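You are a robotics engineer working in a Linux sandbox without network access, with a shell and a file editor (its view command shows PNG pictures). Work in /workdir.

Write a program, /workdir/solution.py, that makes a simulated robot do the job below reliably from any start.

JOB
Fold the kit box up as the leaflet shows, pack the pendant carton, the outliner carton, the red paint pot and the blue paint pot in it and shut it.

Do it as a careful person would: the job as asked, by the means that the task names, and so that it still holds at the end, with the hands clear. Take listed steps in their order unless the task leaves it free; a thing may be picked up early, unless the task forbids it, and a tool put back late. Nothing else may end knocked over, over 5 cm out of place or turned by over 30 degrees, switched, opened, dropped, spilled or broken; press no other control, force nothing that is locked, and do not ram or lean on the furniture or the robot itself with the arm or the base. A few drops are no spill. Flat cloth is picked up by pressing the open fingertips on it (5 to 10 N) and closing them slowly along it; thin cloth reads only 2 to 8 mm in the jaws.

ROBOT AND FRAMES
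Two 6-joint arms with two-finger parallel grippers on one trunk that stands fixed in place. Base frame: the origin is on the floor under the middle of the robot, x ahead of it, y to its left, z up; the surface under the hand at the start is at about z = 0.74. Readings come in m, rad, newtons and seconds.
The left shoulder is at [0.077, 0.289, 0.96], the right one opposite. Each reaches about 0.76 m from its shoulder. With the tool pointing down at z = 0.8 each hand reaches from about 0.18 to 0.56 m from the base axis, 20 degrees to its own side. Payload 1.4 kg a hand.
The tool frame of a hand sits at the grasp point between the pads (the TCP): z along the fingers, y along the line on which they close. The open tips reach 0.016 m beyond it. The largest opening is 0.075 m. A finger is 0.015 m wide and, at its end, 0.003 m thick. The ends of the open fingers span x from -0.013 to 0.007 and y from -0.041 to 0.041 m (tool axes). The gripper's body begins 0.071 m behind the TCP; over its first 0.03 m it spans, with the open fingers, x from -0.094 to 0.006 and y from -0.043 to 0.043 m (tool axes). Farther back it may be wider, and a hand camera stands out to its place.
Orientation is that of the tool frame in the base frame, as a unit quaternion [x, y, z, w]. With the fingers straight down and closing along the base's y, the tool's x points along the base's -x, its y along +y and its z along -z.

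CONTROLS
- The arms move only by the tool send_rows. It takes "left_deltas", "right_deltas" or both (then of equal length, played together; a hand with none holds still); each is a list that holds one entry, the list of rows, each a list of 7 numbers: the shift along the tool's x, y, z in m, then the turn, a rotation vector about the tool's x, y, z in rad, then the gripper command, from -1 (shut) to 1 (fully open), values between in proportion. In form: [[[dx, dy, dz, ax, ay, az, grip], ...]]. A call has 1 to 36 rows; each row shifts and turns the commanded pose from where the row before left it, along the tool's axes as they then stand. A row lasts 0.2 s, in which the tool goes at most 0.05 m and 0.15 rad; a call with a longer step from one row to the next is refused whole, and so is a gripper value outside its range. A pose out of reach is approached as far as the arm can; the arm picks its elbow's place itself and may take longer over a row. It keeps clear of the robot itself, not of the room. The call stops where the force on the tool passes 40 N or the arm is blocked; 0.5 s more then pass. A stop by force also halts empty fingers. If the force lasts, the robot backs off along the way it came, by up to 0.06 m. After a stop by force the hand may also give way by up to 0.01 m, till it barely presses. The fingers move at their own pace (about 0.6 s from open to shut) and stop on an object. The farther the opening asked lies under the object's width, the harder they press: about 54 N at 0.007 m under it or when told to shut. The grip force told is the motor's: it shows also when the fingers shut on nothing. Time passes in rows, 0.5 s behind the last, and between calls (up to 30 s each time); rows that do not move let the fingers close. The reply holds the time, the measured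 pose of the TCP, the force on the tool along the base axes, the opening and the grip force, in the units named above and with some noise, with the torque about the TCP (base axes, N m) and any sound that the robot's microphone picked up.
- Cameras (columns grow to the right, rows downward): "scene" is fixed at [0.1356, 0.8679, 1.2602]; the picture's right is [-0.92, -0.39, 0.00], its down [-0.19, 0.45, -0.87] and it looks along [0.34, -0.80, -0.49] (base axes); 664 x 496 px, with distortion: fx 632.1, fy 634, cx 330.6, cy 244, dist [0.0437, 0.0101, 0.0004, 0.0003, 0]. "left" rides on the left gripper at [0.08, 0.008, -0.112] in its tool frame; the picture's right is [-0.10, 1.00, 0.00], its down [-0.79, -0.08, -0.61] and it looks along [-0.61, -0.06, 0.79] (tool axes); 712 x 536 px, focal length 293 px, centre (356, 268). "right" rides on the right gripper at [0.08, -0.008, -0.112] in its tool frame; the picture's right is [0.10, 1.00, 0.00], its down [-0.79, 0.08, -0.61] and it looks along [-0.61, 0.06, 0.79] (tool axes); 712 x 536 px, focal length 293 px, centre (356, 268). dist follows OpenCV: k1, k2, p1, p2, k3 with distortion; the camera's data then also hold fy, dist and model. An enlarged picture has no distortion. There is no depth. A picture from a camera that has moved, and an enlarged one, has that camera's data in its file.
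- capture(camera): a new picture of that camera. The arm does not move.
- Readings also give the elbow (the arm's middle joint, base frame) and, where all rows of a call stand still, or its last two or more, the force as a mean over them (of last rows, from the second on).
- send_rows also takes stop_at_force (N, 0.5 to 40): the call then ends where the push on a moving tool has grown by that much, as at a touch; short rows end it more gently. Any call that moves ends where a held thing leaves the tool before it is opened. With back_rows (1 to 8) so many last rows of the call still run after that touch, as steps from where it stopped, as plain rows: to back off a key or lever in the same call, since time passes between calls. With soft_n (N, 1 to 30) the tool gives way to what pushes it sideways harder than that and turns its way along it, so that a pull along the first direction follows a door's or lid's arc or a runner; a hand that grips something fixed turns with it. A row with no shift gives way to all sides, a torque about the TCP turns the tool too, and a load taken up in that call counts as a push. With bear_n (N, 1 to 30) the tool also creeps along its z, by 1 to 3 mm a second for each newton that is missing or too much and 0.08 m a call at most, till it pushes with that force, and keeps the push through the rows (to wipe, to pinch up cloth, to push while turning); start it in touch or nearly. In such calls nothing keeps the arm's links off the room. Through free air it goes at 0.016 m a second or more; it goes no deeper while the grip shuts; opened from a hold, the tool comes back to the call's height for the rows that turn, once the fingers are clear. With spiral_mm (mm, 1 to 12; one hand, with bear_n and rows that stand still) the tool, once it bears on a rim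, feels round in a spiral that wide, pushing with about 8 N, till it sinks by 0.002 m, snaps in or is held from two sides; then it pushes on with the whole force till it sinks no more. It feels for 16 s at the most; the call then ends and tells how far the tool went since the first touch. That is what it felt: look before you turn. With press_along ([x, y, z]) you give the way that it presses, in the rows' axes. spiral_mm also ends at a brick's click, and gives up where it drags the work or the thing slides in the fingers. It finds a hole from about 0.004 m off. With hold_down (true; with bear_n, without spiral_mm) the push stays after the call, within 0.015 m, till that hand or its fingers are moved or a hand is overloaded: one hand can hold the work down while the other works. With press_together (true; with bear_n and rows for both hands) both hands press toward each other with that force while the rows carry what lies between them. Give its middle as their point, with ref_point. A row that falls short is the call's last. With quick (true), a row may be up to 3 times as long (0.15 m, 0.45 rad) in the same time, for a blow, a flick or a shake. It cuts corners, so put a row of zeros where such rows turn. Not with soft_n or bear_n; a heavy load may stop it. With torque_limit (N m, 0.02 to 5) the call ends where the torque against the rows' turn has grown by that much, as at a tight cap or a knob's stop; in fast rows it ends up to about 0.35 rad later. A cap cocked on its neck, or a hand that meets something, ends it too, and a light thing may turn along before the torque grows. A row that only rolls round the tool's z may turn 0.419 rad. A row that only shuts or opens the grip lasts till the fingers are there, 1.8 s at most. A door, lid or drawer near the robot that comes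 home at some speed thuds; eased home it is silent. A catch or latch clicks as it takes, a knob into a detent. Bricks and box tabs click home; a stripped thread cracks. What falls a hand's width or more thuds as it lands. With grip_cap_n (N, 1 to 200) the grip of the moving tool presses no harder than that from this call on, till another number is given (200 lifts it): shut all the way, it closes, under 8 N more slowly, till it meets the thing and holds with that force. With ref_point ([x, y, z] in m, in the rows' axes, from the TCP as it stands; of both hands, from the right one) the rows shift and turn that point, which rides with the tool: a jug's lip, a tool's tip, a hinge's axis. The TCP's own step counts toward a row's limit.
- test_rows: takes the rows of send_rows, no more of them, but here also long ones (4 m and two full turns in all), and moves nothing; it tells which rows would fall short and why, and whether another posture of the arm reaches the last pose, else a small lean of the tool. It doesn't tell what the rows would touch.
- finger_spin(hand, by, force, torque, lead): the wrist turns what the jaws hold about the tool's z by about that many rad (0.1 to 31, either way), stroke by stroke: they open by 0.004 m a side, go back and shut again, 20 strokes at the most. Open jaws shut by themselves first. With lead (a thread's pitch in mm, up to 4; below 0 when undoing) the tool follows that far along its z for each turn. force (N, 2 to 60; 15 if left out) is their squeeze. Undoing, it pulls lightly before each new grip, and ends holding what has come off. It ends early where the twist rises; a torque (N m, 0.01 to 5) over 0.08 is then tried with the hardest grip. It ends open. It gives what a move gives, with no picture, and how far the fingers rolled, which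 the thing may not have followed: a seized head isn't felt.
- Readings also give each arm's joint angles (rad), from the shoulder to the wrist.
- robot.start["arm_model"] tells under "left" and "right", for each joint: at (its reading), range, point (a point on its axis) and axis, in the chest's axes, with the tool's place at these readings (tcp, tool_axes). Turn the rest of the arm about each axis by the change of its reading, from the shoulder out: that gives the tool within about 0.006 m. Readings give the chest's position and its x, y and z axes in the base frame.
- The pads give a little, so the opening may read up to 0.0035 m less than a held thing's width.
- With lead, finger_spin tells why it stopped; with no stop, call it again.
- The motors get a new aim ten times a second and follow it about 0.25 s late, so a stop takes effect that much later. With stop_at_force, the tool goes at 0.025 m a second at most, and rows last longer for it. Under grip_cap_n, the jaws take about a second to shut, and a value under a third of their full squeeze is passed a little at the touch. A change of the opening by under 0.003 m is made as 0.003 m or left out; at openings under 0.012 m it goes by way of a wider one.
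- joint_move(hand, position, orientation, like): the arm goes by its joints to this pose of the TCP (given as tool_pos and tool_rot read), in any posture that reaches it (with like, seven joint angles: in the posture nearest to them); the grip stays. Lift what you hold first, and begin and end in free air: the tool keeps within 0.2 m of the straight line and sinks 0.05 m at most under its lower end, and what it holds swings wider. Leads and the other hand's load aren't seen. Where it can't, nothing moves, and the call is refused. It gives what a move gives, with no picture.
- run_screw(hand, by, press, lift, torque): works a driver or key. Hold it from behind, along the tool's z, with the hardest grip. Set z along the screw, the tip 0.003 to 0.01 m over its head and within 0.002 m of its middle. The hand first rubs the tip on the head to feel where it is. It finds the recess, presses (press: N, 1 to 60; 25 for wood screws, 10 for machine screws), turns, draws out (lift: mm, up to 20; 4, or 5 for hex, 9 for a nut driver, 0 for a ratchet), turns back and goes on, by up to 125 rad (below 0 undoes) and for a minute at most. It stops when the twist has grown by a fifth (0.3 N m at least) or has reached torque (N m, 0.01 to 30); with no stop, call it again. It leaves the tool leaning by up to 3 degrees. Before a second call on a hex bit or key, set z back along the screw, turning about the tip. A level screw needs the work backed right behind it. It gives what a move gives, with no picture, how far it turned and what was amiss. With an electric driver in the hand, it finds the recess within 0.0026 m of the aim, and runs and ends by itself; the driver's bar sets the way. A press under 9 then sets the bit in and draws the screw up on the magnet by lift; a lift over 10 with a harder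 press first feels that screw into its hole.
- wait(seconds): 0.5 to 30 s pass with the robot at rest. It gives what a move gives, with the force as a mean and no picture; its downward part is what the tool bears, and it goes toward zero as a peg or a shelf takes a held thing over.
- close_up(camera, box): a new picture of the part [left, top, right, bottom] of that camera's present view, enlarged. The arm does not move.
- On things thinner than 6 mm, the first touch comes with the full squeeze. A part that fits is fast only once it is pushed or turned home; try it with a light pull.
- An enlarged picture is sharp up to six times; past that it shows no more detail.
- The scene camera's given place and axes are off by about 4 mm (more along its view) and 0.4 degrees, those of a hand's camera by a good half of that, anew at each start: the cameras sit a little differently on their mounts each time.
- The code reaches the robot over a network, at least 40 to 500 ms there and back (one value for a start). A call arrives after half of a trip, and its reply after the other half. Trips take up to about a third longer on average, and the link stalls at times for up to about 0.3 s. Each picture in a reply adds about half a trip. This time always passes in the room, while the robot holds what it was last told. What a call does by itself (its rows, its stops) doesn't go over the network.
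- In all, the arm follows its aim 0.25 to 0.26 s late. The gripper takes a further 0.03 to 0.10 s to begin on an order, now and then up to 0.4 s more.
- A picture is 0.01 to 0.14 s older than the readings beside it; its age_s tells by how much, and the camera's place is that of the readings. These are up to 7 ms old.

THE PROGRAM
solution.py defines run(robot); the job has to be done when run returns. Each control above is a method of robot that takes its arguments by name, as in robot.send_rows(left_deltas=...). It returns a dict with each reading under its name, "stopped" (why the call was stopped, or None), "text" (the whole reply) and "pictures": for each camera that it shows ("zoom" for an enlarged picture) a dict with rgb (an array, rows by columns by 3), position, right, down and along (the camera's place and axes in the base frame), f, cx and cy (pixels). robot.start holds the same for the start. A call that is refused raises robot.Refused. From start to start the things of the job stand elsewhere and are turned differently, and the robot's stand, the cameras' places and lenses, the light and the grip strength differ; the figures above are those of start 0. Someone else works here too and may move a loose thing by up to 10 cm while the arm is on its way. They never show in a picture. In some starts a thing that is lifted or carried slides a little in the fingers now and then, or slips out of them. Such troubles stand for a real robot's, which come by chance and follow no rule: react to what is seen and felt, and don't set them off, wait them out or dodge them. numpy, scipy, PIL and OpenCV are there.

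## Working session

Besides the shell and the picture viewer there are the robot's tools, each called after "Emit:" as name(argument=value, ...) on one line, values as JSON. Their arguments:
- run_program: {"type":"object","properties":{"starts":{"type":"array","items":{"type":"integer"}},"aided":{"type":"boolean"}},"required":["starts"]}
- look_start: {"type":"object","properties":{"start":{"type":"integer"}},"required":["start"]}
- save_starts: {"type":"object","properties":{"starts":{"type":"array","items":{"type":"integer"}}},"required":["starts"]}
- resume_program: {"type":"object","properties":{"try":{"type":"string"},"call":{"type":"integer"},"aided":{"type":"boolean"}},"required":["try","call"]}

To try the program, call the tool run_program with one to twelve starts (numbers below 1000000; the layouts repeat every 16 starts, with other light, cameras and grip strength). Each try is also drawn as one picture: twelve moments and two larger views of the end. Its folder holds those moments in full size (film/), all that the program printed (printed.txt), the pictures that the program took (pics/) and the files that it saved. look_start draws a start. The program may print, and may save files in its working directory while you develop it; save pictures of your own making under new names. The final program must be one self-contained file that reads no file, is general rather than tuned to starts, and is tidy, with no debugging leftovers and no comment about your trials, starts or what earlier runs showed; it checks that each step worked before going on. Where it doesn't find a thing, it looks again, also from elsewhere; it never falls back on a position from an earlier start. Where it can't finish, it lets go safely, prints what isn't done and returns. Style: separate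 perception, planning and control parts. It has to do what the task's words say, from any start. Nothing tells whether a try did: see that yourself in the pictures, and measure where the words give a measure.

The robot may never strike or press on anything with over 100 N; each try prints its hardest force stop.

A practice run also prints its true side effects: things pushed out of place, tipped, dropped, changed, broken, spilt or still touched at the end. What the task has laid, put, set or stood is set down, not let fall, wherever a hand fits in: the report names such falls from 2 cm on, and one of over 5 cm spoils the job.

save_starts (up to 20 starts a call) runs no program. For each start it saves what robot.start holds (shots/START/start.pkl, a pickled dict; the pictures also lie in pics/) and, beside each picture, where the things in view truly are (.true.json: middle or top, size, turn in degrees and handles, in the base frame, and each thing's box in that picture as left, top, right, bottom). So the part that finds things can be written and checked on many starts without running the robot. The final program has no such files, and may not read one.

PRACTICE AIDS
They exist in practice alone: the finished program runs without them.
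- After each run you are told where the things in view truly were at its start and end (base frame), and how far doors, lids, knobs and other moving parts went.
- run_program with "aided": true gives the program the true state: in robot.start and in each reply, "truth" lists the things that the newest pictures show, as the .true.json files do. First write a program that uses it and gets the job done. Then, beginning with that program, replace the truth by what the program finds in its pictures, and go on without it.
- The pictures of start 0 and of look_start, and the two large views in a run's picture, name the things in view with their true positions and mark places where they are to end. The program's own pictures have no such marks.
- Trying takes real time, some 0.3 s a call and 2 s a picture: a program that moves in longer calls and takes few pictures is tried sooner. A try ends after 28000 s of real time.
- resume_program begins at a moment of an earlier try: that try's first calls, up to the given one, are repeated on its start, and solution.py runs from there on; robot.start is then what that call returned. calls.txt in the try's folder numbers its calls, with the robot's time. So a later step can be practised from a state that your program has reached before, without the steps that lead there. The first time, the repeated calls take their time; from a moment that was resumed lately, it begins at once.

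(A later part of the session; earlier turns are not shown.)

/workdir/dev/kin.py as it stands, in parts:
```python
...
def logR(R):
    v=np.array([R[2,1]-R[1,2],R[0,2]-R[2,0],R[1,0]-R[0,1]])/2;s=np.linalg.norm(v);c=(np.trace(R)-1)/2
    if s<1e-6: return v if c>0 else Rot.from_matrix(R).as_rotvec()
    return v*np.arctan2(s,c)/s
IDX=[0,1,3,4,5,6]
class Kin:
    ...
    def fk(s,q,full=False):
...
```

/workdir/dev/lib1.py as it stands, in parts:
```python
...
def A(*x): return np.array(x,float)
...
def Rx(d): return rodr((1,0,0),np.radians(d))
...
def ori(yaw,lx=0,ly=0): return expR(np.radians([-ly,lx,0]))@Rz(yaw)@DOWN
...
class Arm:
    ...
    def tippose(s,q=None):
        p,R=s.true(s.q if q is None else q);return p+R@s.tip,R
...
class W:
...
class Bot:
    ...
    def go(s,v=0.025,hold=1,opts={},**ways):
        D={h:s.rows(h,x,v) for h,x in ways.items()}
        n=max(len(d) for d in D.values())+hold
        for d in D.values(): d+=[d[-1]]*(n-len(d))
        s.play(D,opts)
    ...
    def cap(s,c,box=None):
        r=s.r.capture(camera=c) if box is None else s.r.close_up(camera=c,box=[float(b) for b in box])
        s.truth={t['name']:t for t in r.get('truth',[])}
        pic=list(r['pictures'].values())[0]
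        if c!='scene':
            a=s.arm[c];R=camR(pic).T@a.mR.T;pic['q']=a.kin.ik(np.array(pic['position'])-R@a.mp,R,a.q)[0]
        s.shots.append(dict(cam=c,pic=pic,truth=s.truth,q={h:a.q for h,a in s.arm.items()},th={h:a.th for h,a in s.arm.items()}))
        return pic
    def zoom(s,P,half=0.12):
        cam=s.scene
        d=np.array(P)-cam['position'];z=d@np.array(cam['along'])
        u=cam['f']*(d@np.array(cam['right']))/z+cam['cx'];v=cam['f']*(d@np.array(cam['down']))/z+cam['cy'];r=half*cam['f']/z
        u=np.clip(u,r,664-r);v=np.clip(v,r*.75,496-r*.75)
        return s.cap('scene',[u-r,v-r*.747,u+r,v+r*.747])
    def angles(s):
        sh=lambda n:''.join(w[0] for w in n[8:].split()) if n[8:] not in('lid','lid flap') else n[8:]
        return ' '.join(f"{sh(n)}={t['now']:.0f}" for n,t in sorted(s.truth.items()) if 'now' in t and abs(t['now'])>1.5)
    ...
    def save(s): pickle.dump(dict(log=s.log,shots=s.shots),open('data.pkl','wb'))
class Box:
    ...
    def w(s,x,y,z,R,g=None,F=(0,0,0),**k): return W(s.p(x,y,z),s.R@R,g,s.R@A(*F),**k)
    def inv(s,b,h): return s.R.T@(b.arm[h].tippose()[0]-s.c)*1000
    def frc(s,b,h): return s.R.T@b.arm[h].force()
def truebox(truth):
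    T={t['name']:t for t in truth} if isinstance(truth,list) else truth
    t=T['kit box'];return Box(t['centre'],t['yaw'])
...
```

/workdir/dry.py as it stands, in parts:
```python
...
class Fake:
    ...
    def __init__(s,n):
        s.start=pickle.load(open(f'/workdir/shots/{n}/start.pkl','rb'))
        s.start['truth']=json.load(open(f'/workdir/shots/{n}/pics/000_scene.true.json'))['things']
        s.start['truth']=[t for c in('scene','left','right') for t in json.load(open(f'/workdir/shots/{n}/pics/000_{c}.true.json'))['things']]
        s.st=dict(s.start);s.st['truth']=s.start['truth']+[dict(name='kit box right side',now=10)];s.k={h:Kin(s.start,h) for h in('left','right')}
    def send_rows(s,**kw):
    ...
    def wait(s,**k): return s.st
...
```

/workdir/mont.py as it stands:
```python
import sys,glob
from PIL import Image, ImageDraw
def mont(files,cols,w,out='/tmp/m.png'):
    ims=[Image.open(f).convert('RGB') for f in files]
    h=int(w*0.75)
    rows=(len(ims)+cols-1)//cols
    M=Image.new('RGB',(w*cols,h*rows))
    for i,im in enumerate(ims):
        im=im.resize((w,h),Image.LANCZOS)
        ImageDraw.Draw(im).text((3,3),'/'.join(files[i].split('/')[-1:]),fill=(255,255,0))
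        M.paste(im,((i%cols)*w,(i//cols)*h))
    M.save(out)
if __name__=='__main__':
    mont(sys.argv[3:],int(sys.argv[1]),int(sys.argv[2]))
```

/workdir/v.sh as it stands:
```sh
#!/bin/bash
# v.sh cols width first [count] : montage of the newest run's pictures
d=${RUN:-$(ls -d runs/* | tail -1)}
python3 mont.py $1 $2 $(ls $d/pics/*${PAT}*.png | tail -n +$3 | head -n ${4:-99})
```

Emit:
run_program(starts=[9], aided=true)

```text
start 9: the program ran to its end; ended at 103 s after 48 calls; force stops 0; side effects: none; picture: runs/015_start9/film.png
truly, at the start (base frame, m): kit box middle [0.352, 0.036, 0.741], turned 2.0 degrees; pendant carton middle [0.513, -0.124, 0.75], turned -108.0 degrees; kit box inside top [0.352, 0.038, 0.743], turned 2.0 degrees; outliner carton middle [0.46, -0.248, 0.75], turned 120.0 degrees; red paint pot middle [0.482, -0.34, 0.752], turned 46.0 degrees; blue paint pot middle [0.301, -0.224, 0.752], turned -71.0 degrees; kit box left side middle [0.249, 0.033, 0.741], turned to -0.0 degrees (shut 90.0, open 0.0); kit box left front ear middle [0.252, -0.075, 0.741], turned to -0.0 degrees (shut 90.0, open 0.0); kit box front wall middle [0.355, -0.072, 0.741], turned to -0.0 degrees (shut 90.0, open 0.0); kit box left back ear middle [0.246, 0.14, 0.741], turned to 0.0 degrees (shut 90.0, open 0.0); kit box back wall middle [0.348, 0.144, 0.741], turned to -0.0 degrees (shut 90.0, open 0.0); kit box wall top middle [0.356, -0.102, 0.741], turned to -0.0 degrees (shut 90.0, open 0.0); kit box inner wall middle [0.357, -0.132, 0.741], turned to -0.0 degrees (shut 90.0, open 0.0); kit box right side middle [0.455, 0.039, 0.741], turned to -0.0 degrees (shut 90.0, open 0.0); kit box right front ear middle [0.458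, -0.068, 0.741], turned to -0.0 degrees (shut 90.0, open 0.0); kit box right back ear middle [0.451, 0.147, 0.741], turned to 0.0 degrees (shut 90.0, open 0.0)
truly, at the end (base frame, m): kit box middle [0.312, 0.046, 0.742], turned -1.0 degrees; pendant carton middle [0.513, -0.124, 0.75], turned -108.0 degrees; kit box inside top [0.312, 0.048, 0.743], turned -1.0 degrees; outliner carton middle [0.46, -0.248, 0.75], turned 120.0 degrees; red paint pot middle [0.482, -0.34, 0.752], turned 46.0 degrees; blue paint pot middle [0.301, -0.224, 0.752], turned -71.0 degrees; kit box right side middle [0.412, 0.044, 0.753], turned to 26.4 degrees (shut 90.0, open 0.0); kit box right front ear middle [0.409, -0.064, 0.754], turned to 0.8 degrees (shut 90.0, open 0.0); kit box right back ear middle [0.414, 0.151, 0.754], turned to 0.6 degrees (shut 90.0, open 0.0); kit box front wall middle [0.309, -0.062, 0.742], turned to 0.1 degrees (shut 90.0, open 0.0); kit box back wall middle [0.314, 0.154, 0.742], turned to -0.0 degrees (shut 90.0, open 0.0); kit box wall top middle [0.309, -0.092, 0.742], turned to -0.0 degrees (shut 90.0, open 0.0); kit box lid middle [0.317, 0.257, 0.741], turned to 0.0 degrees (shut 90.0, open 0.0); kit box lid flap middle [0.319, 0.355, 0.742], turned to 0.0 degrees (shut 90.0, open 0.0); kit box left lid wing middle [0.224, 0.263, 0.741], turned to -0.0 degrees (shut 90.0, open 0.0); kit box inner wall middle [0.308, -0.122, 0.742], turned to -0.0 degrees (shut 90.0, open 0.0)
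truly, parts that move: kit box left side turns from 90 (shut) to 0 (open) degrees: -0 at the start, -0 to -0 on the way, -0 at the end; kit box left front ear turns from 90 (shut) to 0 (open) degrees: -0 at the start, -0 to -0 on the way, -0 at the end; kit box front wall turns from 90 (shut) to 0 (open) degrees: -0 at the start, -0 to 0.3 on the way, 0.1 at the end; kit box left back ear turns from 90 (shut) to 0 (open) degrees: 0 at the start, 0 to 0 on the way, 0 at the end; kit box back wall turns from 90 (shut) to 0 (open) degrees: -0 at the start, -0 to 0.1 on the way, -0 at the end; kit box wall top turns from 90 (shut) to 0 (open) degrees: -0 at the start, -0 to -0 on the way, -0 at the end; kit box inner wall turns from 90 (shut) to 0 (open) degrees: -0 at the start, -0 to -0 on the way, -0 at the end; kit box right side turns from 90 (shut) to 0 (open) degrees: -0 at the start, -0.2 to 55.8 on the way, 26.4 at the end
down [ 53.7 -19.2   6.4] [  0.7   0.8 -20.5] op 71.3 0.1  [0.352, 0.036, 0.742] 2.0
grip [ 72.1 -17.    1.4] [ -0.2   1.5 -20. ] op 0.0 38.1  [0.352, 0.036, 0.742] 2.0
10.0 [ 70.  -15.1  -5.1] [ -1.4   0.2 -17.7] op 0.0 38.5  [0.352, 0.036, 0.741] 2.0
20 [ 70.1 -16.6 -11.7] [ -3.1  -0.3 -14.5] op 0.0 38.3  [0.352, 0.036, 0.741] 2.0
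open [ 63.1 -12.6  24.3] [-0.   0.2  1.2] op 75.0 0.0  [0.324, 0.044, 0.741] 0.0
down [ 63.4 -10.5   1.3] [  0.   -0.1 -18.2] op 71.4 0.0  [0.324, 0.044, 0.741] 0.0
grip [ 65.7 -10.4   1.8] [ -0.    0.1 -18.7] op 65.1 12.0  [0.325, 0.044, 0.741] 0.0
15.0 [61.6 -8.9  1.2] [ -0.2  -0.6 -18.9] op 63.4 10.2 rs=22 [0.325, 0.044, 0.741] 0.0
30 [58.7 -9.2 -2.7] [ -0.5  -0.9 -18.1] op 52.4 0.1 rs=13 [0.324, 0.044, 0.741] 0.0
open [ 63.1 -10.6  22.5] [-0.5 -0.3  2.1] op 75.0 0.1 rs=13 [0.321, 0.045, 0.741] 0.0
down [ 64.2 -10.1   1.6] [  0.   -0.  -18.3] op 71.4 0.0 rs=13 [0.321, 0.045, 0.741] 0.0
grip [67.3 -9.8  1.7] [ -0.1   0.1 -18.8] op 62.6 9.9 rs=13 [0.324, 0.045, 0.741] 0.0
20.0 [63.4 -7.6 -0.5] [ -0.5  -0.6 -17.8] op 56.5 6.7 rs=39 [0.323, 0.045, 0.741] 0.0
40 [63.7 -9.2 -7.2] [ -3.6  -1.4 -13.7] op 48.0 11.3 rs=56 [0.321, 0.045, 0.741] 0.0
open [ 64.7 -11.3  25.7] [-0.5  0.   0.9] op 75.0 0.2 rs=26 [0.312, 0.046, 0.742] -1.0
wait [ 64.7 -11.3  25.7] [-0.5  0.   0.9] op 75.0 0.2 rs=26 [0.312, 0.046, 0.742] -1.0
```

```bash
cd /workdir; cat > dev/ana.py <<'E'
import sys,pickle,numpy as np
G={};exec(open('/workdir/dev/kin.py').read()+open('/workdir/dev/model.py').read()+open('/workdir/dev/lib1.py').read(),G);globals().update(G)
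E
python3 - <<'E'
exec(open('/workdir/dev/ana.py').read())
D=pickle.load(open('/workdir/runs/015_start9/data.pkl','rb'));st=pickle.load(open('/workdir/shots/9/start.pkl','rb'))
a=Arm(st,'right');a.th=D['shots'][-1]['th']['right'];a.tip=A(.006,.034,.0155)
print(np.degrees(a.th[:6]),a.th[6:]*1e3)
for i,(c,r) in enumerate(D['log'][8:20]):
    q=np.array(r['right_joint angles'])[IDX];qc,qt,d,F=c['right']
    print(i+8,r['time_s'],(a.tippose(q)[0]-a.tippose(qt)[0])*1e3,'dq',(q-qt)*1e3,'rot',np.degrees(logR(a.tippose(q)[1]@a.tippose(qt)[1].T)),F,np.degrees(qt))
E
./v.sh 3 600 9 3
```

```text
[-0.3  0.3  0.2 -1.2 -0.5 -0.8] [ -0.1   1.3  -1.3   0.   -0.    0.   -0.5  -4.2  -1.1   0.1  -1.1  -0.   -5.3 -11.7   1.1]
8 28.6 [-10.   -9.5   3.4] dq [14.2 -0.1 -4.9 58.8 42.7  5.1] rot [-3.9  0.7  0.4] [  0.   0. -20.] [ 41.   76.9  30.6  69.9  79.8 -49.8]
9 35.5 [ 8.4 -6.7 -1.6] dq [  8.2  25.9 -48.9  22.8  77.7  -8.9] rot [-3.3 -3.   0.7] [  0.   0. -20.] [ 41.   76.9  30.6  69.9  79.8 -49.8]
10 37.1 [ 6.2 -4.9 -8.1] dq [ -1.2  17.8   2.1 -21.7  34.6 -16.1] rot [-1.5 -1.6  0.4] [  0.   0. -20.] [ 44.2  58.9  65.6  42.3  89.  -47.9]
11 38.5 [  6.3  -6.3 -14.7] dq [ -7.5  32.    9.5 -42.5  22.5 -19.4] rot [-1.2 -1.1  0.1] [  0.   0. -20.] [ 46.8  51.9  80.5  27.   96.4 -47.4]
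12 42.4 [-0.8 -2.6 -5.7] dq [-2.5 13.2 -1.8  1.8 -0.3 -1.5] rot [-0.5  0.5 -0.1] [0. 0. 0.] [ 44.1  56.4  63.8  46.5  89.  -47.9]
13 44.0 [1.9 0.3 4.1] dq [ -0.2 -15.6  11.7  -8.5   4.7  -3.3] rot [ 0.3 -0.7  0.2] [0. 0. 0.] [ 43.3  65.2  45.5  66.   80.1 -45.4]
14 47.2 [-0.6 -0.5 -1.7] dq [ 9.1 -1.9  9.1 -7.5 25.6  6.9] rot [-1.1 -0.9  0. ] [  0.   0. -20.] [ 43.4  67.7  49.   59.9  80.1 -45.4]
15 54.1 [ 1.7 -0.4 -1.2] dq [ 6.1  1.1  0.1 -5.5 25.6  4.9] rot [-0.9 -1.1 -0. ] [  0.   0. -20.] [ 43.4  67.7  49.   59.9  80.1 -45.4]
16 56.4 [-2.4  1.1 -1.8] dq [ -1.8  -3.1  12.8 -12.8 -19.9  -2.5] rot [0.8 0.7 0.4] [  0.   0. -20.] [ 48.4  51.9  79.5  31.8  94.1 -42.8]
17 58.0 [-5.3  0.8 -5.7] dq [  0.2   3.4  13.6 -11.8 -28.4  -2.6] rot [0.6 1.3 0.9] [  0.   0. -20.] [ 53.1  45.6  95.6  12.4 106.7 -42.8]
18 61.9 [-0.9 -0.6 -7.5] dq [ 0.4 17.2  0.1 -8.5 -2.  -3.1] rot [-0.4  0.4  0.2] [0. 0. 0.] [ 49.9  46.2  84.1  29.6  98.2 -42.6]
19 63.7 [3.  1.9 2.7] dq [ 1.4 -5.6 -2.8 -7.   8.3  2.2] rot [ 0.2 -0.9 -0.1] [0. 0. 0.] [ 43.6  64.5  46.7  65.3  80.1 -45.1]
```

View /tmp/m.png

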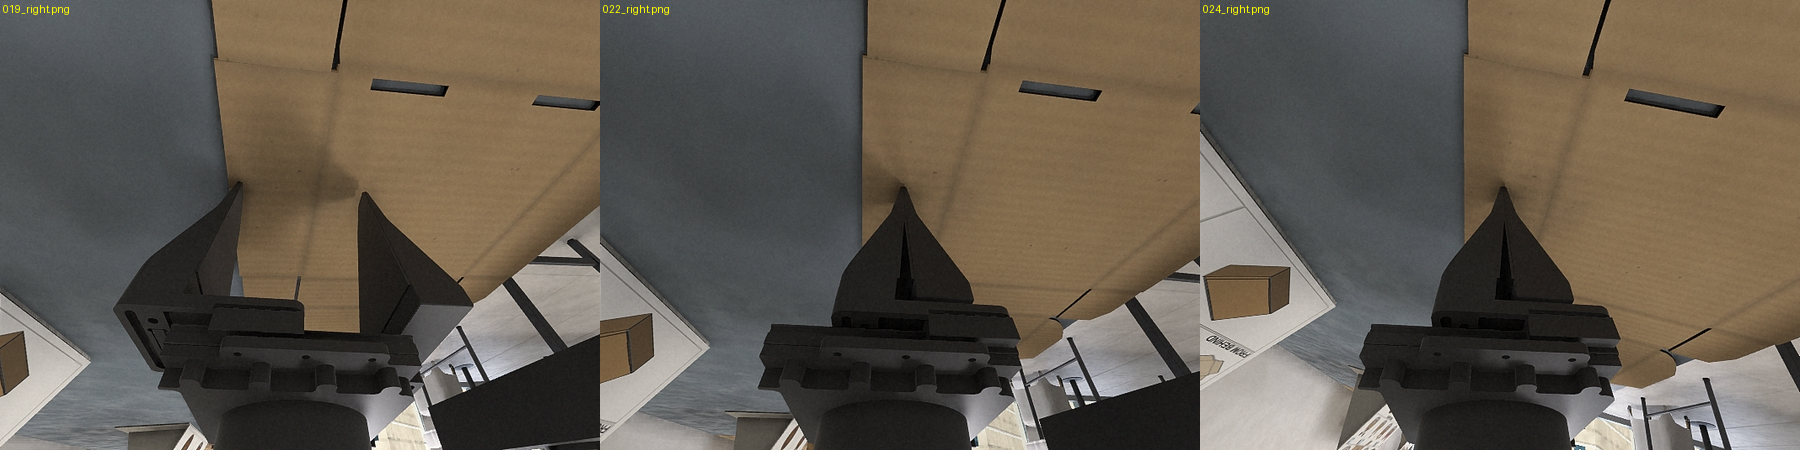

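```bash
cd /workdir; cat > mk.sh <<'E'
#!/bin/bash
# mk.sh eN [run]  : build solution.py; with run, embed that run's final state for resume_program
cat dev/kin.py dev/model.py dev/lib1.py > solution.py
if [ -n "$2" ]; then python3 - $2 >> solution.py <<'P'
import sys,pickle,base64,glob
d=glob.glob(f'/workdir/runs/{sys.argv[1]}*')[0];D=pickle.load(open(d+'/data.pkl','rb'));n=int(d.split('start')[1].split('_')[0])
st=pickle.load(open(f'/workdir/shots/{n}/start.pkl','rb'))
for p in st['pictures'].values(): p.pop('rgb')
S=dict(start=st,th=D['shots'][-1]['th'],cmd=D['log'][-1][0],last=D['log'][-1][1],truth=D['shots'][-1]['truth'])
print("STATE=pickle.loads(__import__('base64').b64decode(%r))"%base64.b64encode(pickle.dumps(S)))
print('''def resumed(robot):
    b=Bot(robot,STATE['start']);b.truth=STATE['truth']
    for h,a in b.arm.items():
        a.th=STATE['th'][h];a.qc,a.qt,a.dir,a.F=STATE['cmd'][h];a.q=np.array(STATE['last'][h+'_joint angles'])[IDX];a.g=-1 if STATE['last'][h+'_opening']<.01 else 1
    return b''')
P
fi
cat dev/$1.py >> solution.py
E
cat > dev/e7.py <<'E'
def run(robot):
    b=resumed(robot);B=truebox(b.truth)
    def look(t='',c='right'):
        b.cap(c);print(t,B.inv(b,'right'),B.frc(b,'right'),'L',B.frc(b,'left'),b.angles(),b.truth['kit box']['centre'][:2],b.truth['kit box']['yaw'])
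    RL=ori(-30,-10,30);RR=Rx(20)@ori(90);y=-25
    b.go(right=[B.w(64,y,70,RR,-1,tip=(.002,0,.0155)),B.w(150,y,70,RR)])
    b.go(left=[B.w(0,30,60,RL),B.w(0,30,10,RL)],hold=2)
    b.go(left=[B.w(0,30,3,RL,v=.003),B.w(0,30,3,RL,F=(0,0,-3)),B.w(0,30,3,RL,F=(0,0,-15))])
    for dx in(15,30,45,60):
        b.go(left=[B.w(dx,30,3,RL,F=(0,0,-15))],v=.005);print(B.inv(b,'left'),B.frc(b,'left'))
    look();B=truebox(b.truth);c=B.inv(b,'left')
    hold=lambda f:[B.w(c[0],c[1],3,RL,F=(f,0,-25))]
    b.go(left=hold(0))
    def pose(t):
        t=np.radians(t)
        if t<np.pi/2: return 76.5+53*np.cos(t)+4,y,1.5+53*np.sin(t)-11
        return 76.5+42*np.cos(t)+4*np.sin(t),y,1.5+42*np.sin(t)-1.5*np.cos(t)
    ts=np.arange(15,180.);P=np.array([pose(t) for t in ts])
    def meas():
        p=B.inv(b,'right');return ts[np.argmin(np.hypot(P[:,0]-p[0],P[:,2]-p[2]))]
    t0=26
    for t1 in(60,90,120,150,170):
        x,_,z=pose(t0)
        b.go(right=[B.w(max(x+15,100),y,70,RR),B.w(max(x+15,100),y,z,RR),B.w(x,y,z,RR,v=.006)]);f=0;t=t0
        for k in range(20):
            tn=min(t+14,t1+3);d=A(-np.sin(np.radians(tn)),0,np.cos(np.radians(tn)))
            b.go(right=[B.w(*pose(tn),RR,F=f*d)],left=hold(-.8*f*d[0]),v=.006)
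            t=meas();d=A(-np.sin(np.radians(t)),0,np.cos(np.radians(t)));f=np.clip(B.frc(b,'right')@d,0,12)
            if t>=t1-2: break
        look('%d k=%d t=%d f=%.1f'%(t1,k,t,f))
        b.go(right=[B.w(*pose(t),RR)]+[B.w(*pose(u),RR) for u in np.linspace(t,min(t-30,80),5)],left=hold(0),v=.01)
        b.go(right=[B.w(140,y,45,RR),B.w(140,y,70,RR)]);look('rel')
        t0=b.truth.get('kit box right side',{'now':t1-35})['now']
    robot.wait(seconds=20);look('wait')
    b.zoom(B.p(0,0,0),.2)
    b.save()
E
./mk.sh e7 015; tail -3 runs/015_start9/calls.txt; sed -i "s/s.st\['truth'\]=s.start\['truth'\]+/s.st['truth']=s.start['truth']+/" dry.py; python3 dry.py 9
```

```text
46 102.2 s wait
47 102.3 s capture
48 102.5 s close_up
dry ok
```

Emit:
resume_program(try="015_start9", call=48, aided=true)

```text
start 9: the program ran to its end; ended at 242 s after 100 calls; force stops 0; side effects: kit box is still touched; picture: runs/016_start9/film.png
truly, at the start (base frame, m): kit box middle [0.352, 0.036, 0.741], turned 2.0 degrees; pendant carton middle [0.513, -0.124, 0.75], turned -108.0 degrees; kit box inside top [0.352, 0.038, 0.743], turned 2.0 degrees; outliner carton middle [0.46, -0.248, 0.75], turned 120.0 degrees; red paint pot middle [0.482, -0.34, 0.752], turned 46.0 degrees; blue paint pot middle [0.301, -0.224, 0.752], turned -71.0 degrees; kit box left side middle [0.249, 0.033, 0.741], turned to -0.0 degrees (shut 90.0, open 0.0); kit box left front ear middle [0.252, -0.075, 0.741], turned to -0.0 degrees (shut 90.0, open 0.0); kit box front wall middle [0.355, -0.072, 0.741], turned to -0.0 degrees (shut 90.0, open 0.0); kit box left back ear middle [0.246, 0.14, 0.741], turned to 0.0 degrees (shut 90.0, open 0.0); kit box back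 wall middle [0.348, 0.144, 0.741], turned to -0.0 degrees (shut 90.0, open 0.0); kit box wall top middle [0.356, -0.102, 0.741], turned to -0.0 degrees (shut 90.0, open 0.0); kit box inner wall middle [0.357, -0.132, 0.741], turned to -0.0 degrees (shut 90.0, open 0.0); kit box right side middle [0.455, 0.039, 0.741], turned to -0.0 degrees (shut 90.0, open 0.0); kit box right front ear middle [0.458, -0.068, 0.741], turned to -0.0 degrees (shut 90.0, open 0.0); kit box right back ear middle [0.451, 0.147, 0.741], turned to 0.0 degrees (shut 90.0, open 0.0)
truly, at the end (base frame, m): kit box middle [0.317, 0.039, 0.741], turned -1.0 degrees; pendant carton middle [0.513, -0.124, 0.75], turned -108.0 degrees; kit box inside top [0.317, 0.041, 0.743], turned -1.0 degrees; outliner carton middle [0.46, -0.248, 0.75], turned 120.0 degrees; red paint pot middle [0.482, -0.34, 0.752], turned 46.0 degrees; blue paint pot middle [0.301, -0.224, 0.752], turned -71.0 degrees; kit box back wall middle [0.32, 0.147, 0.741], turned to 0.2 degrees (shut 90.0, open 0.0); kit box right side middle [0.404, 0.037, 0.766], turned to 65.9 degrees (shut 90.0, open 0.0); kit box right back ear middle [0.407, 0.144, 0.766], turned to 0.5 degrees (shut 90.0, open 0.0); kit box left side middle [0.214, 0.042, 0.742], turned to 0.4 degrees (shut 90.0, open 0.0); kit box right front ear middle [0.401, -0.071, 0.766], turned to 0.7 degrees (shut 90.0, open 0.0); kit box left back ear middle [0.217, 0.149, 0.742], turned to 0.4 degrees (shut 90.0, open 0.0); kit box front wall middle [0.314, -0.069, 0.742], turned to 0.0 degrees (shut 90.0, open 0.0); kit box lid middle [0.322, 0.25, 0.742], turned to -0.2 degrees (shut 90.0, open 0.0); kit box left front ear middle [0.211, -0.066, 0.742],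 turned to 0.2 degrees (shut 90.0, open 0.0); kit box wall top middle [0.313, -0.099, 0.742], turned to -0.0 degrees (shut 90.0, open 0.0)
truly, parts that move: kit box left side turns from 90 (shut) to 0 (open) degrees: -0 at the start, -0 to 0.4 on the way, 0.4 at the end; kit box left front ear turns from 90 (shut) to 0 (open) degrees: -0 at the start, -0 to 0.3 on the way, 0.2 at the end; kit box front wall turns from 90 (shut) to 0 (open) degrees: -0 at the start, -0 to 0.3 on the way, 0 at the end; kit box left back ear turns from 90 (shut) to 0 (open) degrees: 0 at the start, 0 to 0.4 on the way, 0.4 at the end; kit box back wall turns from 90 (shut) to 0 (open) degrees: -0 at the start, -0 to 0.2 on the way, 0.2 at the end; kit box wall top turns from 90 (shut) to 0 (open) degrees: -0 at the start, -0 to -0 on the way, -0 at the end; kit box inner wall turns from 90 (shut) to 0 (open) degrees: -0 at the start, -0 to -0 on the way, -0 at the end; kit box right side turns from 90 (shut) to 0 (open) degrees: -0 at the start, -0.2 to 112.4 on the way, 65.9 at the end
[-1.1 33.2  7.3] [  2.3  -3.1 -20.9]
[ 0.7 33.4  7.1] [  3.1  -2.7 -21.3]
[ 1.8 33.6  6.9] [  4.   -2.9 -22.7]
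[ 2.2 33.6  6.1] [  4.7  -1.8 -21.6]
 [151.5 -25.9  74.3] [ 0.3  0.6 -1.5] L [  4.7  -1.8 -21.6] rs=26 [0.317, 0.039] -1.0
  ! 8 left hand out of reach, approached as far as the arm can row 4 (row 4: the arm would meet the robot's body; short by 0.004 m and 0.0 rad)
60 k=3 t=59 f=5.0 [107.1 -27.8  34. ] [-4.2  0.5  2.7] L [  4.   -2.3 -30. ] rs=63 [0.317, 0.039] -1.0
rel [138.5 -25.   63. ] [-0.  -0.3  1.4] L [  0.7  -1.1 -27.6] rs=29 [0.317, 0.039] -1.0
90 k=4 t=95 f=3.7 [ 77.1 -27.4  40.2] [-3.8  0.1  1.1] L [  4.8  -2.5 -29.9] rs=95 [0.317, 0.039] -1.0
rel [141.  -26.9  71.8] [ 0.1  0.5 -1.3] L [  0.7  -1.1 -27.4] rs=48 [0.317, 0.039] -1.0
120 k=13 t=118 f=12.0 [ 61.  -28.5  38.2] [-10.6   0.4  -8.6] L [  8.8  -2.1 -29. ] rs=112 [0.317, 0.039] -1.0
rel [140.8 -26.3  67.6] [-0.3 -0.   0.2] L [  0.7  -1.5 -27.9] rs=64 [0.317, 0.039] -1.0
150 k=19 t=117 f=12.0 [ 63.1 -28.7  35.3] [-10.1   0.8 -10.7] L [  7.9  -1.5 -27.8] rs=112 [0.317, 0.039] -1.0
rel [140.7 -27.   67. ] [-0.4 -0.   0.3] L [  0.4  -0.1 -25.2] rs=65 [0.317, 0.039] -1.0
170 k=19 t=119 f=12.0 [ 62.  -30.1  34.5] [ -9.8   1.  -11.1] L [  7.6  -1.1 -26.7] rs=112 [0.317, 0.039] -1.0
rel [142.4 -25.2  70.3] [-0.4 -0.  -0.5] L [  0.7  -0.4 -25.2] rs=66 [0.317, 0.039] -1.0
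wait [142.4 -25.2  70.3] [-0.4 -0.  -0.5] L [  0.7  -0.4 -25.2] rs=66 [0.317, 0.039] -1.0
```

```bash
cd /workdir; ls runs/016_start9/pics/*.png runs/016_start9/film | tr '\n' ' '; python3 mont.py 3 620 $(ls runs/016_start9/film/* | sed -n '7,9p') $(ls runs/016_start9/pics/*.png | tail -5 | sed -n '1p;2p;5p')
```

```text
runs/016_start9/pics/061_zoom.png runs/016_start9/pics/071_right.png runs/016_start9/pics/079_right.png runs/016_start9/pics/083_right.png runs/016_start9/pics/091_right.png runs/016_start9/pics/094_right.png runs/016_start9/pics/112_right.png runs/016_start9/pics/116_right.png runs/016_start9/pics/140_right.png runs/016_start9/pics/143_right.png runs/016_start9/pics/168_right.png runs/016_start9/pics/171_right.png runs/016_start9/pics/174_right.png runs/016_start9/pics/175_zoom.png  runs/016_start9/film: 00_0s.png 01_16s.png 02_36s.png 03_54s.png 04_74s.png 05_102s.png 06_122s.png 07_137s.png 08_164s.png 09_184s.png 10_216s.png 11_242s.png 
```

View /tmp/m.png

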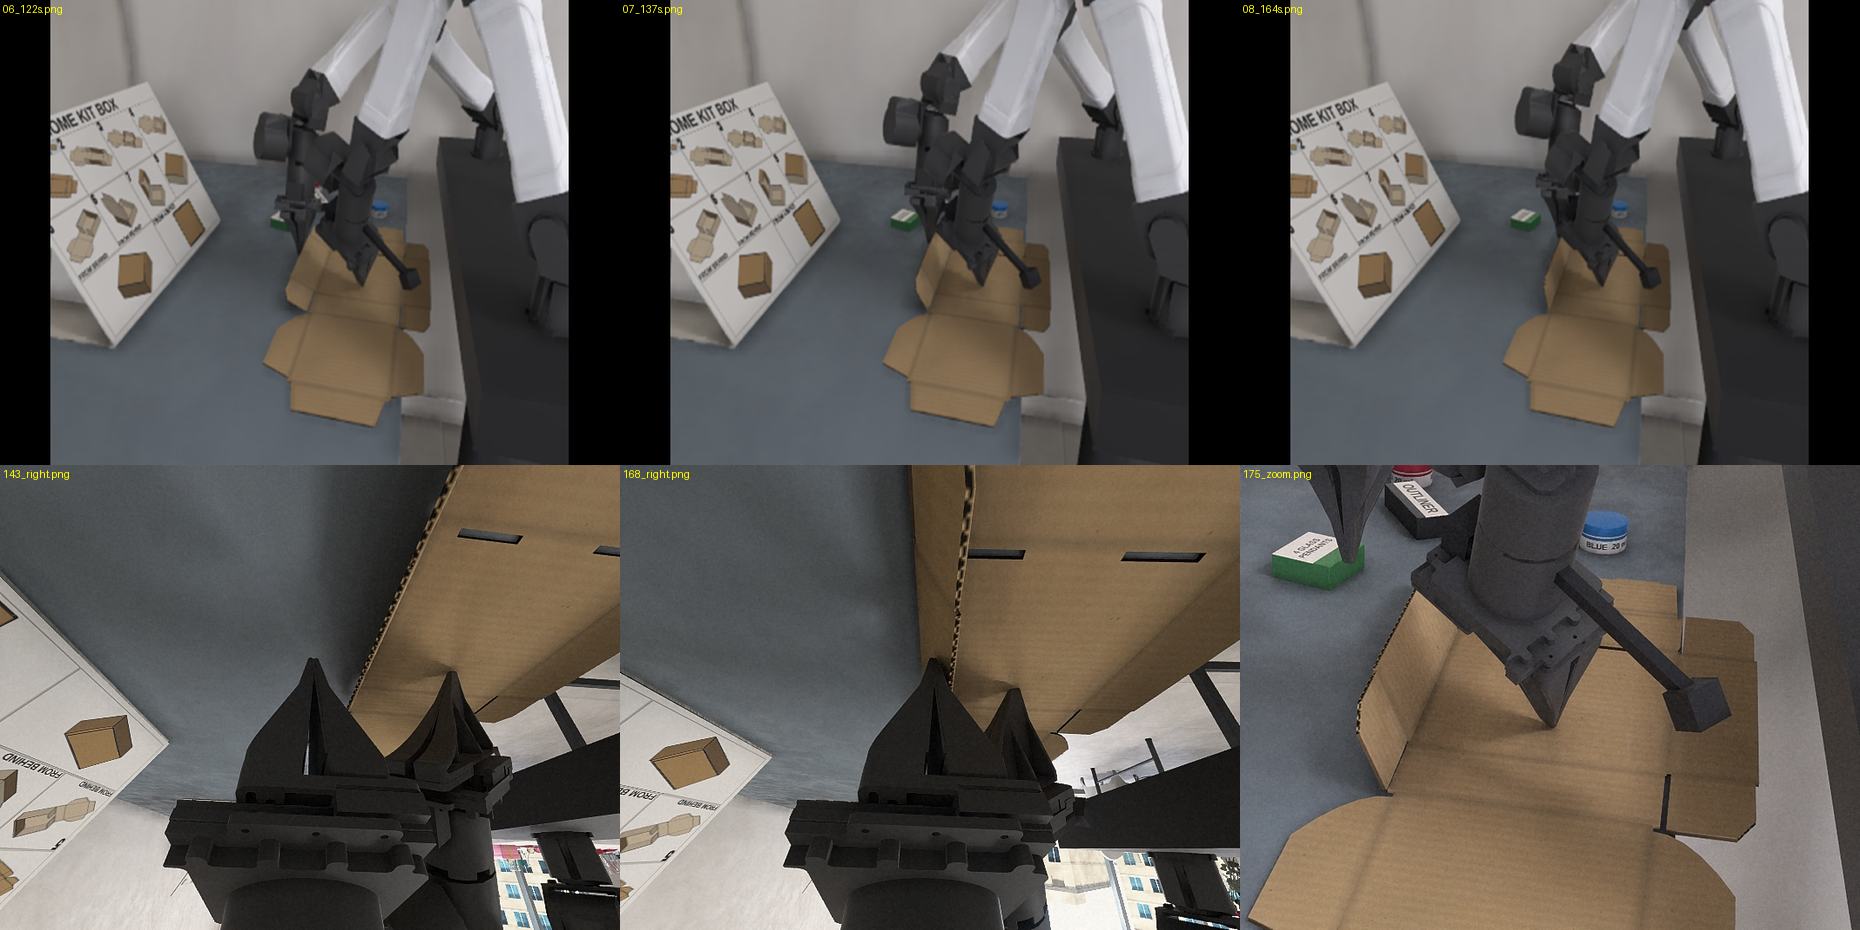

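```bash
cd /workdir; cat > dev/e7.py <<'E'
def run(robot):
    b=resumed(robot);B=truebox(b.truth)
    def look(t='',c='right'):
        b.cap(c);print(t,B.inv(b,'right'),B.frc(b,'right'),'L',B.frc(b,'left'),b.angles(),b.truth['kit box']['centre'][:2],b.truth['kit box']['yaw'])
    RL=ori(-90,0,35);RR=Rx(30)@ori(90);y=-55
    b.arm['right'].tip=A(.002,0,.0155)
    b.go(left=[W(F=(0,0,0)),B.w(0,30,60,ori(-30,-10,30)),B.w(0,110,60,RL),B.w(0,110,14,RL)],hold=2)
    b.go(left=[B.w(0,110,6,RL,v=.003),B.w(0,110,6,RL,F=(0,0,-3)),B.w(0,110,6,RL,F=(0,0,-15))])
    c=B.inv(b,'left')
    hold=lambda f:[B.w(c[0],c[1],c[2],RL,F=(f,0,-25))]
    b.go(left=hold(0))
    def pose(t):
        t=np.radians(t)
        if t<np.pi/2: return 76.5+53*np.cos(t)+4,y,1.5+53*np.sin(t)-11
        return 76.5+42*np.cos(t)+4*np.sin(t),y,1.5+42*np.sin(t)-1.5*np.cos(t)
    ts=np.arange(15,180.);P=np.array([pose(t) for t in ts])
    def meas():
        p=B.inv(b,'right');return ts[np.argmin(np.hypot(P[:,0]-p[0],P[:,2]-p[2]))]
    t0=66
    for t1,wt in((135,0),(135,20),(170,0)):
        x,_,z=pose(t0)
        b.go(right=[B.w(max(x+15,100),y,70,RR),B.w(max(x+15,100),y,z,RR),B.w(x,y,z,RR,v=.006)]);f=0;t=t0
        for k in range(8):
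            tn=min(t+14,t1+3);d=A(-np.sin(np.radians(tn)),0,np.cos(np.radians(tn)))
            b.go(right=[B.w(*pose(tn),RR,F=f*d)],left=hold(-.8*f*d[0]),v=.006)
            t=meas();d=A(-np.sin(np.radians(t)),0,np.cos(np.radians(t)));f=np.clip(B.frc(b,'right')@d,0,12)
            if not wt: look('%d k=%d t=%d f=%.1f'%(t1,k,t,f))
            if t>=t1-2: break
        if wt: robot.wait(seconds=wt);look('held')
        b.go(right=[B.w(*pose(t),RR)]+[B.w(*pose(u),RR) for u in np.linspace(t,min(t-30,80),5)],left=hold(0),v=.01)
        b.go(right=[B.w(140,y,45,RR),B.w(140,y,70,RR)]);look('rel')
        t0=b.truth.get('kit box right side',{'now':t1-35})['now']
    b.zoom(B.p(0,0,0),.2)
    b.save()
E
./mk.sh e7 016; tail -1 runs/016_start9/calls.txt; python3 dry.py 9
```

```text
148 242.1 s close_up
dry ok
```

Emit:
resume_program(try="016_start9", call=148, aided=true)

```text
start 9: the program ran to its end; ended at 322 s after 55 calls; force stops 0; side effects: kit box back is still touched; picture: runs/017_start9/film.png
truly, at the start (base frame, m): kit box middle [0.352, 0.036, 0.741], turned 2.0 degrees; pendant carton middle [0.513, -0.124, 0.75], turned -108.0 degrees; kit box inside top [0.352, 0.038, 0.743], turned 2.0 degrees; outliner carton middle [0.46, -0.248, 0.75], turned 120.0 degrees; red paint pot middle [0.482, -0.34, 0.752], turned 46.0 degrees; blue paint pot middle [0.301, -0.224, 0.752], turned -71.0 degrees; kit box left side middle [0.249, 0.033, 0.741], turned to -0.0 degrees (shut 90.0, open 0.0); kit box left front ear middle [0.252, -0.075, 0.741], turned to -0.0 degrees (shut 90.0, open 0.0); kit box front wall middle [0.355, -0.072, 0.741], turned to -0.0 degrees (shut 90.0, open 0.0); kit box left back ear middle [0.246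, 0.14, 0.741], turned to 0.0 degrees (shut 90.0, open 0.0); kit box back wall middle [0.348, 0.144, 0.741], turned to -0.0 degrees (shut 90.0, open 0.0); kit box wall top middle [0.356, -0.102, 0.741], turned to -0.0 degrees (shut 90.0, open 0.0); kit box inner wall middle [0.357, -0.132, 0.741], turned to -0.0 degrees (shut 90.0, open 0.0); kit box right side middle [0.455, 0.039, 0.741], turned to -0.0 degrees (shut 90.0, open 0.0); kit box right front ear middle [0.458, -0.068, 0.741], turned to -0.0 degrees (shut 90.0, open 0.0); kit box right back ear middle [0.451, 0.147, 0.741], turned to 0.0 degrees (shut 90.0, open 0.0)
truly, at the end (base frame, m): kit box middle [0.315, 0.04, 0.741], turned -2.0 degrees; pendant carton middle [0.513, -0.124, 0.75], turned -108.0 degrees; kit box inside top [0.315, 0.041, 0.743], turned -2.0 degrees; blue paint pot middle [0.301, -0.224, 0.752], turned -71.0 degrees; kit box back wall middle [0.319, 0.148, 0.741], turned to -0.0 degrees (shut 90.0, open 0.0); kit box right back ear middle [0.4, 0.144, 0.768], turned to -1.0 degrees (shut 90.0, open 0.0); kit box right front ear middle [0.393, -0.071, 0.768], turned to -1.0 degrees (shut 90.0, open 0.0); kit box lid middle [0.323, 0.251, 0.742], turned to 0.3 degrees (shut 90.0, open 0.0); kit box right side middle [0.396, 0.037, 0.768], turned to 81.1 degrees (shut 90.0, open 0.0); kit box left back ear middle [0.216, 0.151, 0.742], turned to 1.3 degrees (shut 90.0, open 0.0); kit box right lid wing middle [0.416, 0.251, 0.742], turned to 0.2 degrees (shut 90.0, open 0.0); kit box left lid wing middle [0.231, 0.257, 0.742], turned to 0.0 degrees (shut 90.0, open 0.0); kit box left side middle [0.212, 0.043, 0.742], turned to 0.4 degrees (shut 90.0, open 0.0); kit box front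 wall middle [0.312, -0.069, 0.742], turned to 0.0 degrees (shut 90.0, open 0.0); kit box wall top middle [0.31, -0.098, 0.742], turned to -0.0 degrees (shut 90.0, open 0.0); kit box inner wall middle [0.309, -0.128, 0.742], turned to -0.0 degrees (shut 90.0, open 0.0)
truly, parts that move: kit box left side turns from 90 (shut) to 0 (open) degrees: -0 at the start, -0 to 0.4 on the way, 0.4 at the end; kit box left front ear turns from 90 (shut) to 0 (open) degrees: -0 at the start, -0 to 0.3 on the way, 0.2 at the end; kit box front wall turns from 90 (shut) to 0 (open) degrees: -0 at the start, -0 to 0.1 on the way, 0 at the end; kit box left back ear turns from 90 (shut) to 0 (open) degrees: 0 at the start, 0 to 1.4 on the way, 1.3 at the end; kit box back wall turns from 90 (shut) to 0 (open) degrees: -0 at the start, -0 to 0.5 on the way, -0 at the end; kit box wall top turns from 90 (shut) to 0 (open) degrees: -0 at the start, -0 to -0 on the way, -0 at the end; kit box inner wall turns from 90 (shut) to 0 (open) degrees: -0 at the start, -0 to -0 on the way, -0 at the end; kit box right side turns from 90 (shut) to 0 (open) degrees: -0 at the start, -0 to 138.8 on the way, 81.1 at the end
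135 k=0 t=74 f=1.2 [ 94.  -58.5  38.6] [-0.9  0.2  1.1] L [  0.4  -1.  -26.9] rs=80 [0.317, 0.039] -1.0
135 k=1 t=87 f=1.8 [ 83.3 -58.3  38.9] [-1.8 -0.1  1.4] L [  1.4  -1.1 -27.2] rs=92 [0.317, 0.039] -1.0
135 k=2 t=101 f=2.4 [ 73.2 -59.2  37.4] [-2.7 -0.3  1.2] L [  1.9  -1.1 -27.1] rs=102 [0.317, 0.039] -1.0
135 k=3 t=109 f=3.3 [ 68.3 -59.8  35.2] [-3.6  0.1  0.2] L [  2.3  -1.2 -27. ] rs=109 [0.317, 0.039] -2.0
135 k=4 t=121 f=3.5 [ 61.3 -59.   32.8] [-4.2 -0.4  0.3] L [  2.8  -1.2 -27. ] rs=121 [0.316, 0.039] -2.0
135 k=5 t=130 f=4.1 [ 56.1 -59.   29.3] [-3.6  0.4 -2.2] L [  2.5  -1.2 -27. ] rs=132 [0.316, 0.039] -2.0
135 k=6 t=134 f=4.1 [ 54.  -59.1  28. ] [-4.   0.2 -1.7] L [  2.9  -1.3 -27.3] rs=134 [0.316, 0.039] -2.0
rel [138.2 -58.   62.5] [-0.5 -0.3  1.5] L [  0.7  -0.9 -26.5] rs=75 [0.316, 0.039] -2.0
held [ 53.6 -55.5  30.3] [-2.9 -0.3 -1.2] L [  2.1  -0.9 -26.3] rs=134 [0.316, 0.04] -2.0
rel [140.  -56.9  63.3] [-0.2 -0.   1.1] L [  0.7  -1.  -26.5] rs=79 [0.316, 0.04] -2.0
170 k=0 t=89 f=1.1 [ 81.1 -57.6  37.7] [-1.1 -0.5  2.7] L [  0.7  -1.4 -27.3] rs=93 [0.316, 0.04] -2.0
170 k=1 t=102 f=1.6 [ 72.7 -57.9  37.2] [-2.1 -0.5  2.1] L [  1.5  -0.9 -26.3] rs=102 [0.316, 0.04] -2.0
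170 k=2 t=112 f=2.0 [ 66.2 -57.3  35.5] [-2.7 -0.5  1.4] L [  1.8  -0.9 -26.4] rs=113 [0.316, 0.04] -2.0
170 k=3 t=122 f=2.3 [ 60.4 -57.2  32.7] [-3.1 -0.6  0.7] L [  1.9  -0.9 -26.3] rs=122 [0.315, 0.04] -2.0
170 k=4 t=131 f=2.4 [ 55.5 -57.5  29.3] [-3.  -0.2 -0.2] L [  1.9  -0.9 -26.3] rs=131 [0.315, 0.04] -2.0
170 k=5 t=135 f=3.1 [ 53.5 -57.6  27.5] [-2.7  0.6 -1.7] L [  1.8  -0.9 -26.4] rs=135 [0.315, 0.04] -2.0
170 k=6 t=138 f=4.1 [ 52.4 -57.9  26.2] [-3.   0.7 -2.9] L [  1.9  -0.9 -26.3] rbe=-2 rfe=-2 rs=137 [0.315, 0.04] -2.0
170 k=7 t=141 f=5.1 [ 51.1 -57.7  25. ] [-3.2  0.7 -4. ] L [  2.2  -1.  -26.5] rbe=-5 rfe=-4 rs=139 [0.315, 0.04] -2.0
rel [139.5 -56.8  64. ] [-0.4 -0.2  1. ] L [  0.7  -1.3 -27.2] rs=81 [0.315, 0.04] -2.0
```

```bash
cd /workdir
python3 - <<'E'
exec(open('/workdir/dev/ana.py').read())
np.set_printoptions(precision=4,suppress=True)
for n in (0,9,10):
  st=pickle.load(open(f'/workdir/shots/{n}/start.pkl','rb'))
  for h in('left','right'):
    k=Kin(st,h);p,R,J,pt=k.fk(np.zeros(6),True)
    if n==0: print(h,k.lim.T,'\nax',J[3:].T,'\npt',pt,'\ntcp',p,'\n',R)
    else: print(n,h,pt[[0,3,5]].ravel(),p)
print([k for k in st], st['text'][:100])
E
```

```text
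left [[-2.5831 -1.5359  0.0349 -1.5359  0.0349 -2.0595]
 [ 3.0194  2.0595  3.0543  1.5359  3.1067  2.0595]] 
ax [[ 0.      0.     -1.    ]
 [-0.0001  1.      0.    ]
 [-0.0001  1.      0.    ]
 [-0.0001  1.     -0.    ]
 [-1.     -0.0001 -0.0001]
 [-0.0001  1.      0.0001]] 
pt [[ 0.06    0.3     0.9191]
 [ 0.08    0.2999  0.96  ]
 [ 0.08    0.3     1.224 ]
 [ 0.02    0.3     1.469 ]
 [-0.0195  0.3     1.543 ]
 [ 0.02    0.2646  1.543 ]] 
tcp [0.064  0.1337 1.543 ] 
 [[ 1.     -0.0002  0.0001]
 [ 0.0001 -0.     -1.    ]
 [ 0.0002  1.     -0.    ]]
right [[-2.5831 -1.5359  0.0349 -1.5359  0.0349 -2.0595]
 [ 3.0194  2.0595  3.0543  1.5359  3.1067  2.0595]] 
ax [[ 0.      0.      1.    ]
 [ 0.      1.      0.    ]
 [ 0.      1.     -0.    ]
 [ 0.      1.     -0.    ]
 [ 1.     -0.0001  0.    ]
 [ 0.0002  1.     -0.0001]] 
pt [[ 0.06   -0.3     0.9191]
 [ 0.0799 -0.3     0.96  ]
 [ 0.08   -0.2999  1.224 ]
 [ 0.02   -0.2999  1.4689]
 [-0.0195 -0.3     1.5429]
 [ 0.02   -0.2647  1.5429]] 
tcp [ 0.064  -0.1337  1.5429] 
 [[ 1.      0.      0.0001]
 [-0.0001 -0.0001  1.    ]
 [ 0.     -1.     -0.0001]]
9 left [0.06   0.3    0.9191 0.02   0.3    1.469  0.02   0.2646 1.543 ] [0.064  0.1336 1.543 ]
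9 right [ 0.06   -0.3     0.9191  0.02   -0.3     1.4689  0.02   -0.2648  1.5429] [ 0.064  -0.1337  1.543 ]
10 left [0.06   0.3    0.9191 0.02   0.3    1.469  0.02   0.2647 1.543 ] [0.064  0.1336 1.543 ]
10 right [ 0.06   -0.3     0.9191  0.02   -0.3     1.469   0.02   -0.2647  1.543 ] [ 0.064  -0.1336  1.5431]
['stopped', 'text', 'time_s', 'left_tool_pos', 'left_tool_rot', 'left_contact_force', 'left_wrist_torque', 'left_opening', 'left_gripper_force', 'left_joint angles', 'left_elbow', 'right_tool_pos', 'right_tool_rot', 'right_contact_force', 'right_wrist_torque', 'right_opening', 'right_gripper_force', 'right_joint angles', 'right_elbow', 'chest position', 'chest axes', 'head pan, tilt', 'pictures', 'arm_model'] time_s: 0.0
left_tool_pos: [0.3149, 0.2406, 1.0014]
left_tool_rot: [0.003, 1.0, 0.0, 0.003]
left_con
```

```bash
cd /workdir; cat ortho.py; ls runs/00[4-9]*/pics/*zoom.png | head -40 | tr '\n' ' '
```

```text
import numpy as np, cv2, pickle, json
def proj(cam,P):
    d=P-np.array(cam['position'])
    x=d@np.array(cam['right']);y=d@np.array(cam['down']);z=d@np.array(cam['along'])
    ok=z>1e-3; z=np.where(ok,z,1)
    x=x/z;y=y/z
    if cam.get('dist') is not None:
        k1,k2,p1,p2,k3=cam['dist'];r2=x*x+y*y;ok&=r2<1
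        f=1+k1*r2+k2*r2*r2+k3*r2**3
        x,y=x*f+2*p1*x*y+p2*(r2+2*x*x),y*f+p1*(r2+2*y*y)+2*p2*x*y
    return np.where(ok,cam['f']*x+cam['cx'],-99),np.where(ok,cam.get('fy',cam['f'])*y+cam['cy'],-99)
if __name__=='__main__':
    res=0.0028
    ys=np.arange(0.7,-0.65,-res);xs=np.arange(1.0,0.0,-res)
    Y,X=np.meshgrid(ys,xs)
    P=np.stack([X,Y,np.full_like(X,0.742)],-1)
    out=[]
    for s in range(16):
        d=pickle.load(open(f'shots/{s}/start.pkl','rb'))
        im=np.zeros(X.shape+(3,),np.uint8)
        best=np.zeros(X.shape)
        for c in ['scene','right','left']:
            cam=d['pictures'][c]
            u,v=proj(cam,P)
            w=cv2.remap(cam['rgb'],u.astype('f'),v.astype('f'),cv2.INTER_LINEAR)
            ok=(u>0)&(v>0)&(u<cam['rgb'].shape[1]-1)&(v<cam['rgb'].shape[0]-1)
            if c!='scene': ok&=(v<235)|((v<350)&((u<100)|(u>600)|((u>285)&(u<425))))
            g=w.max(-1)>55
            if c!='scene': ok&=g
            im[ok]=w[ok]
        for x in np.arange(0.2,1.0,0.2): 
            r=int((1.0-x)/res);im[r,::4]=(255,255,0)
        for y in np.arange(-0.6,0.7,0.2):
            r=int((0.7-y)/res);im[::4,r]=(255,255,0) if abs(y)>0.01 else (255,0,0)
        cv2.putText(im,str(s),(5,25),0,1,(255,255,255),2)
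        out.append(im)
    M=np.vstack([np.hstack(out[i*4:i*4+4]) for i in range(4)])
    cv2.imwrite('/tmp/m.png',M[...,::-1])
runs/005_start9/pics/002_zoom.png runs/005_start9/pics/003_zoom.png runs/005_start9/pics/006_zoom.png runs/005_start9/pics/007_zoom.png runs/005_start9/pics/009_zoom.png runs/005_start9/pics/010_zoom.png runs/005_start9/pics/013_zoom.png runs/005_start9/pics/015_zoom.png runs/005_start9/pics/017_zoom.png runs/005_start9/pics/018_zoom.png runs/005_start9/pics/021_zoom.png runs/005_start9/pics/022_zoom.png runs/005_start9/pics/025_zoom.png runs/005_start9/pics/026_zoom.png runs/005_start9/pics/029_zoom.png runs/006_start9/pics/001_zoom.png runs/006_start9/pics/002_zoom.png runs/006_start9/pics/003_zoom.png runs/006_start9/pics/004_zoom.png runs/006_start9/pics/007_zoom.png runs/006_start9/pics/015_zoom.png runs/006_start9/pics/020_zoom.png runs/006_start9/pics/022_zoom.png runs/006_start9/pics/024_zoom.png runs/006_start9/pics/027_zoom.png runs/006_start9/pics/029_zoom.png runs/006_start9/pics/031_zoom.png runs/006_start9/pics/034_zoom.png runs/006_start9/pics/037_zoom.png 
```

```bash
cd /workdir; python3 ortho.py
```

```text
(no output)
```

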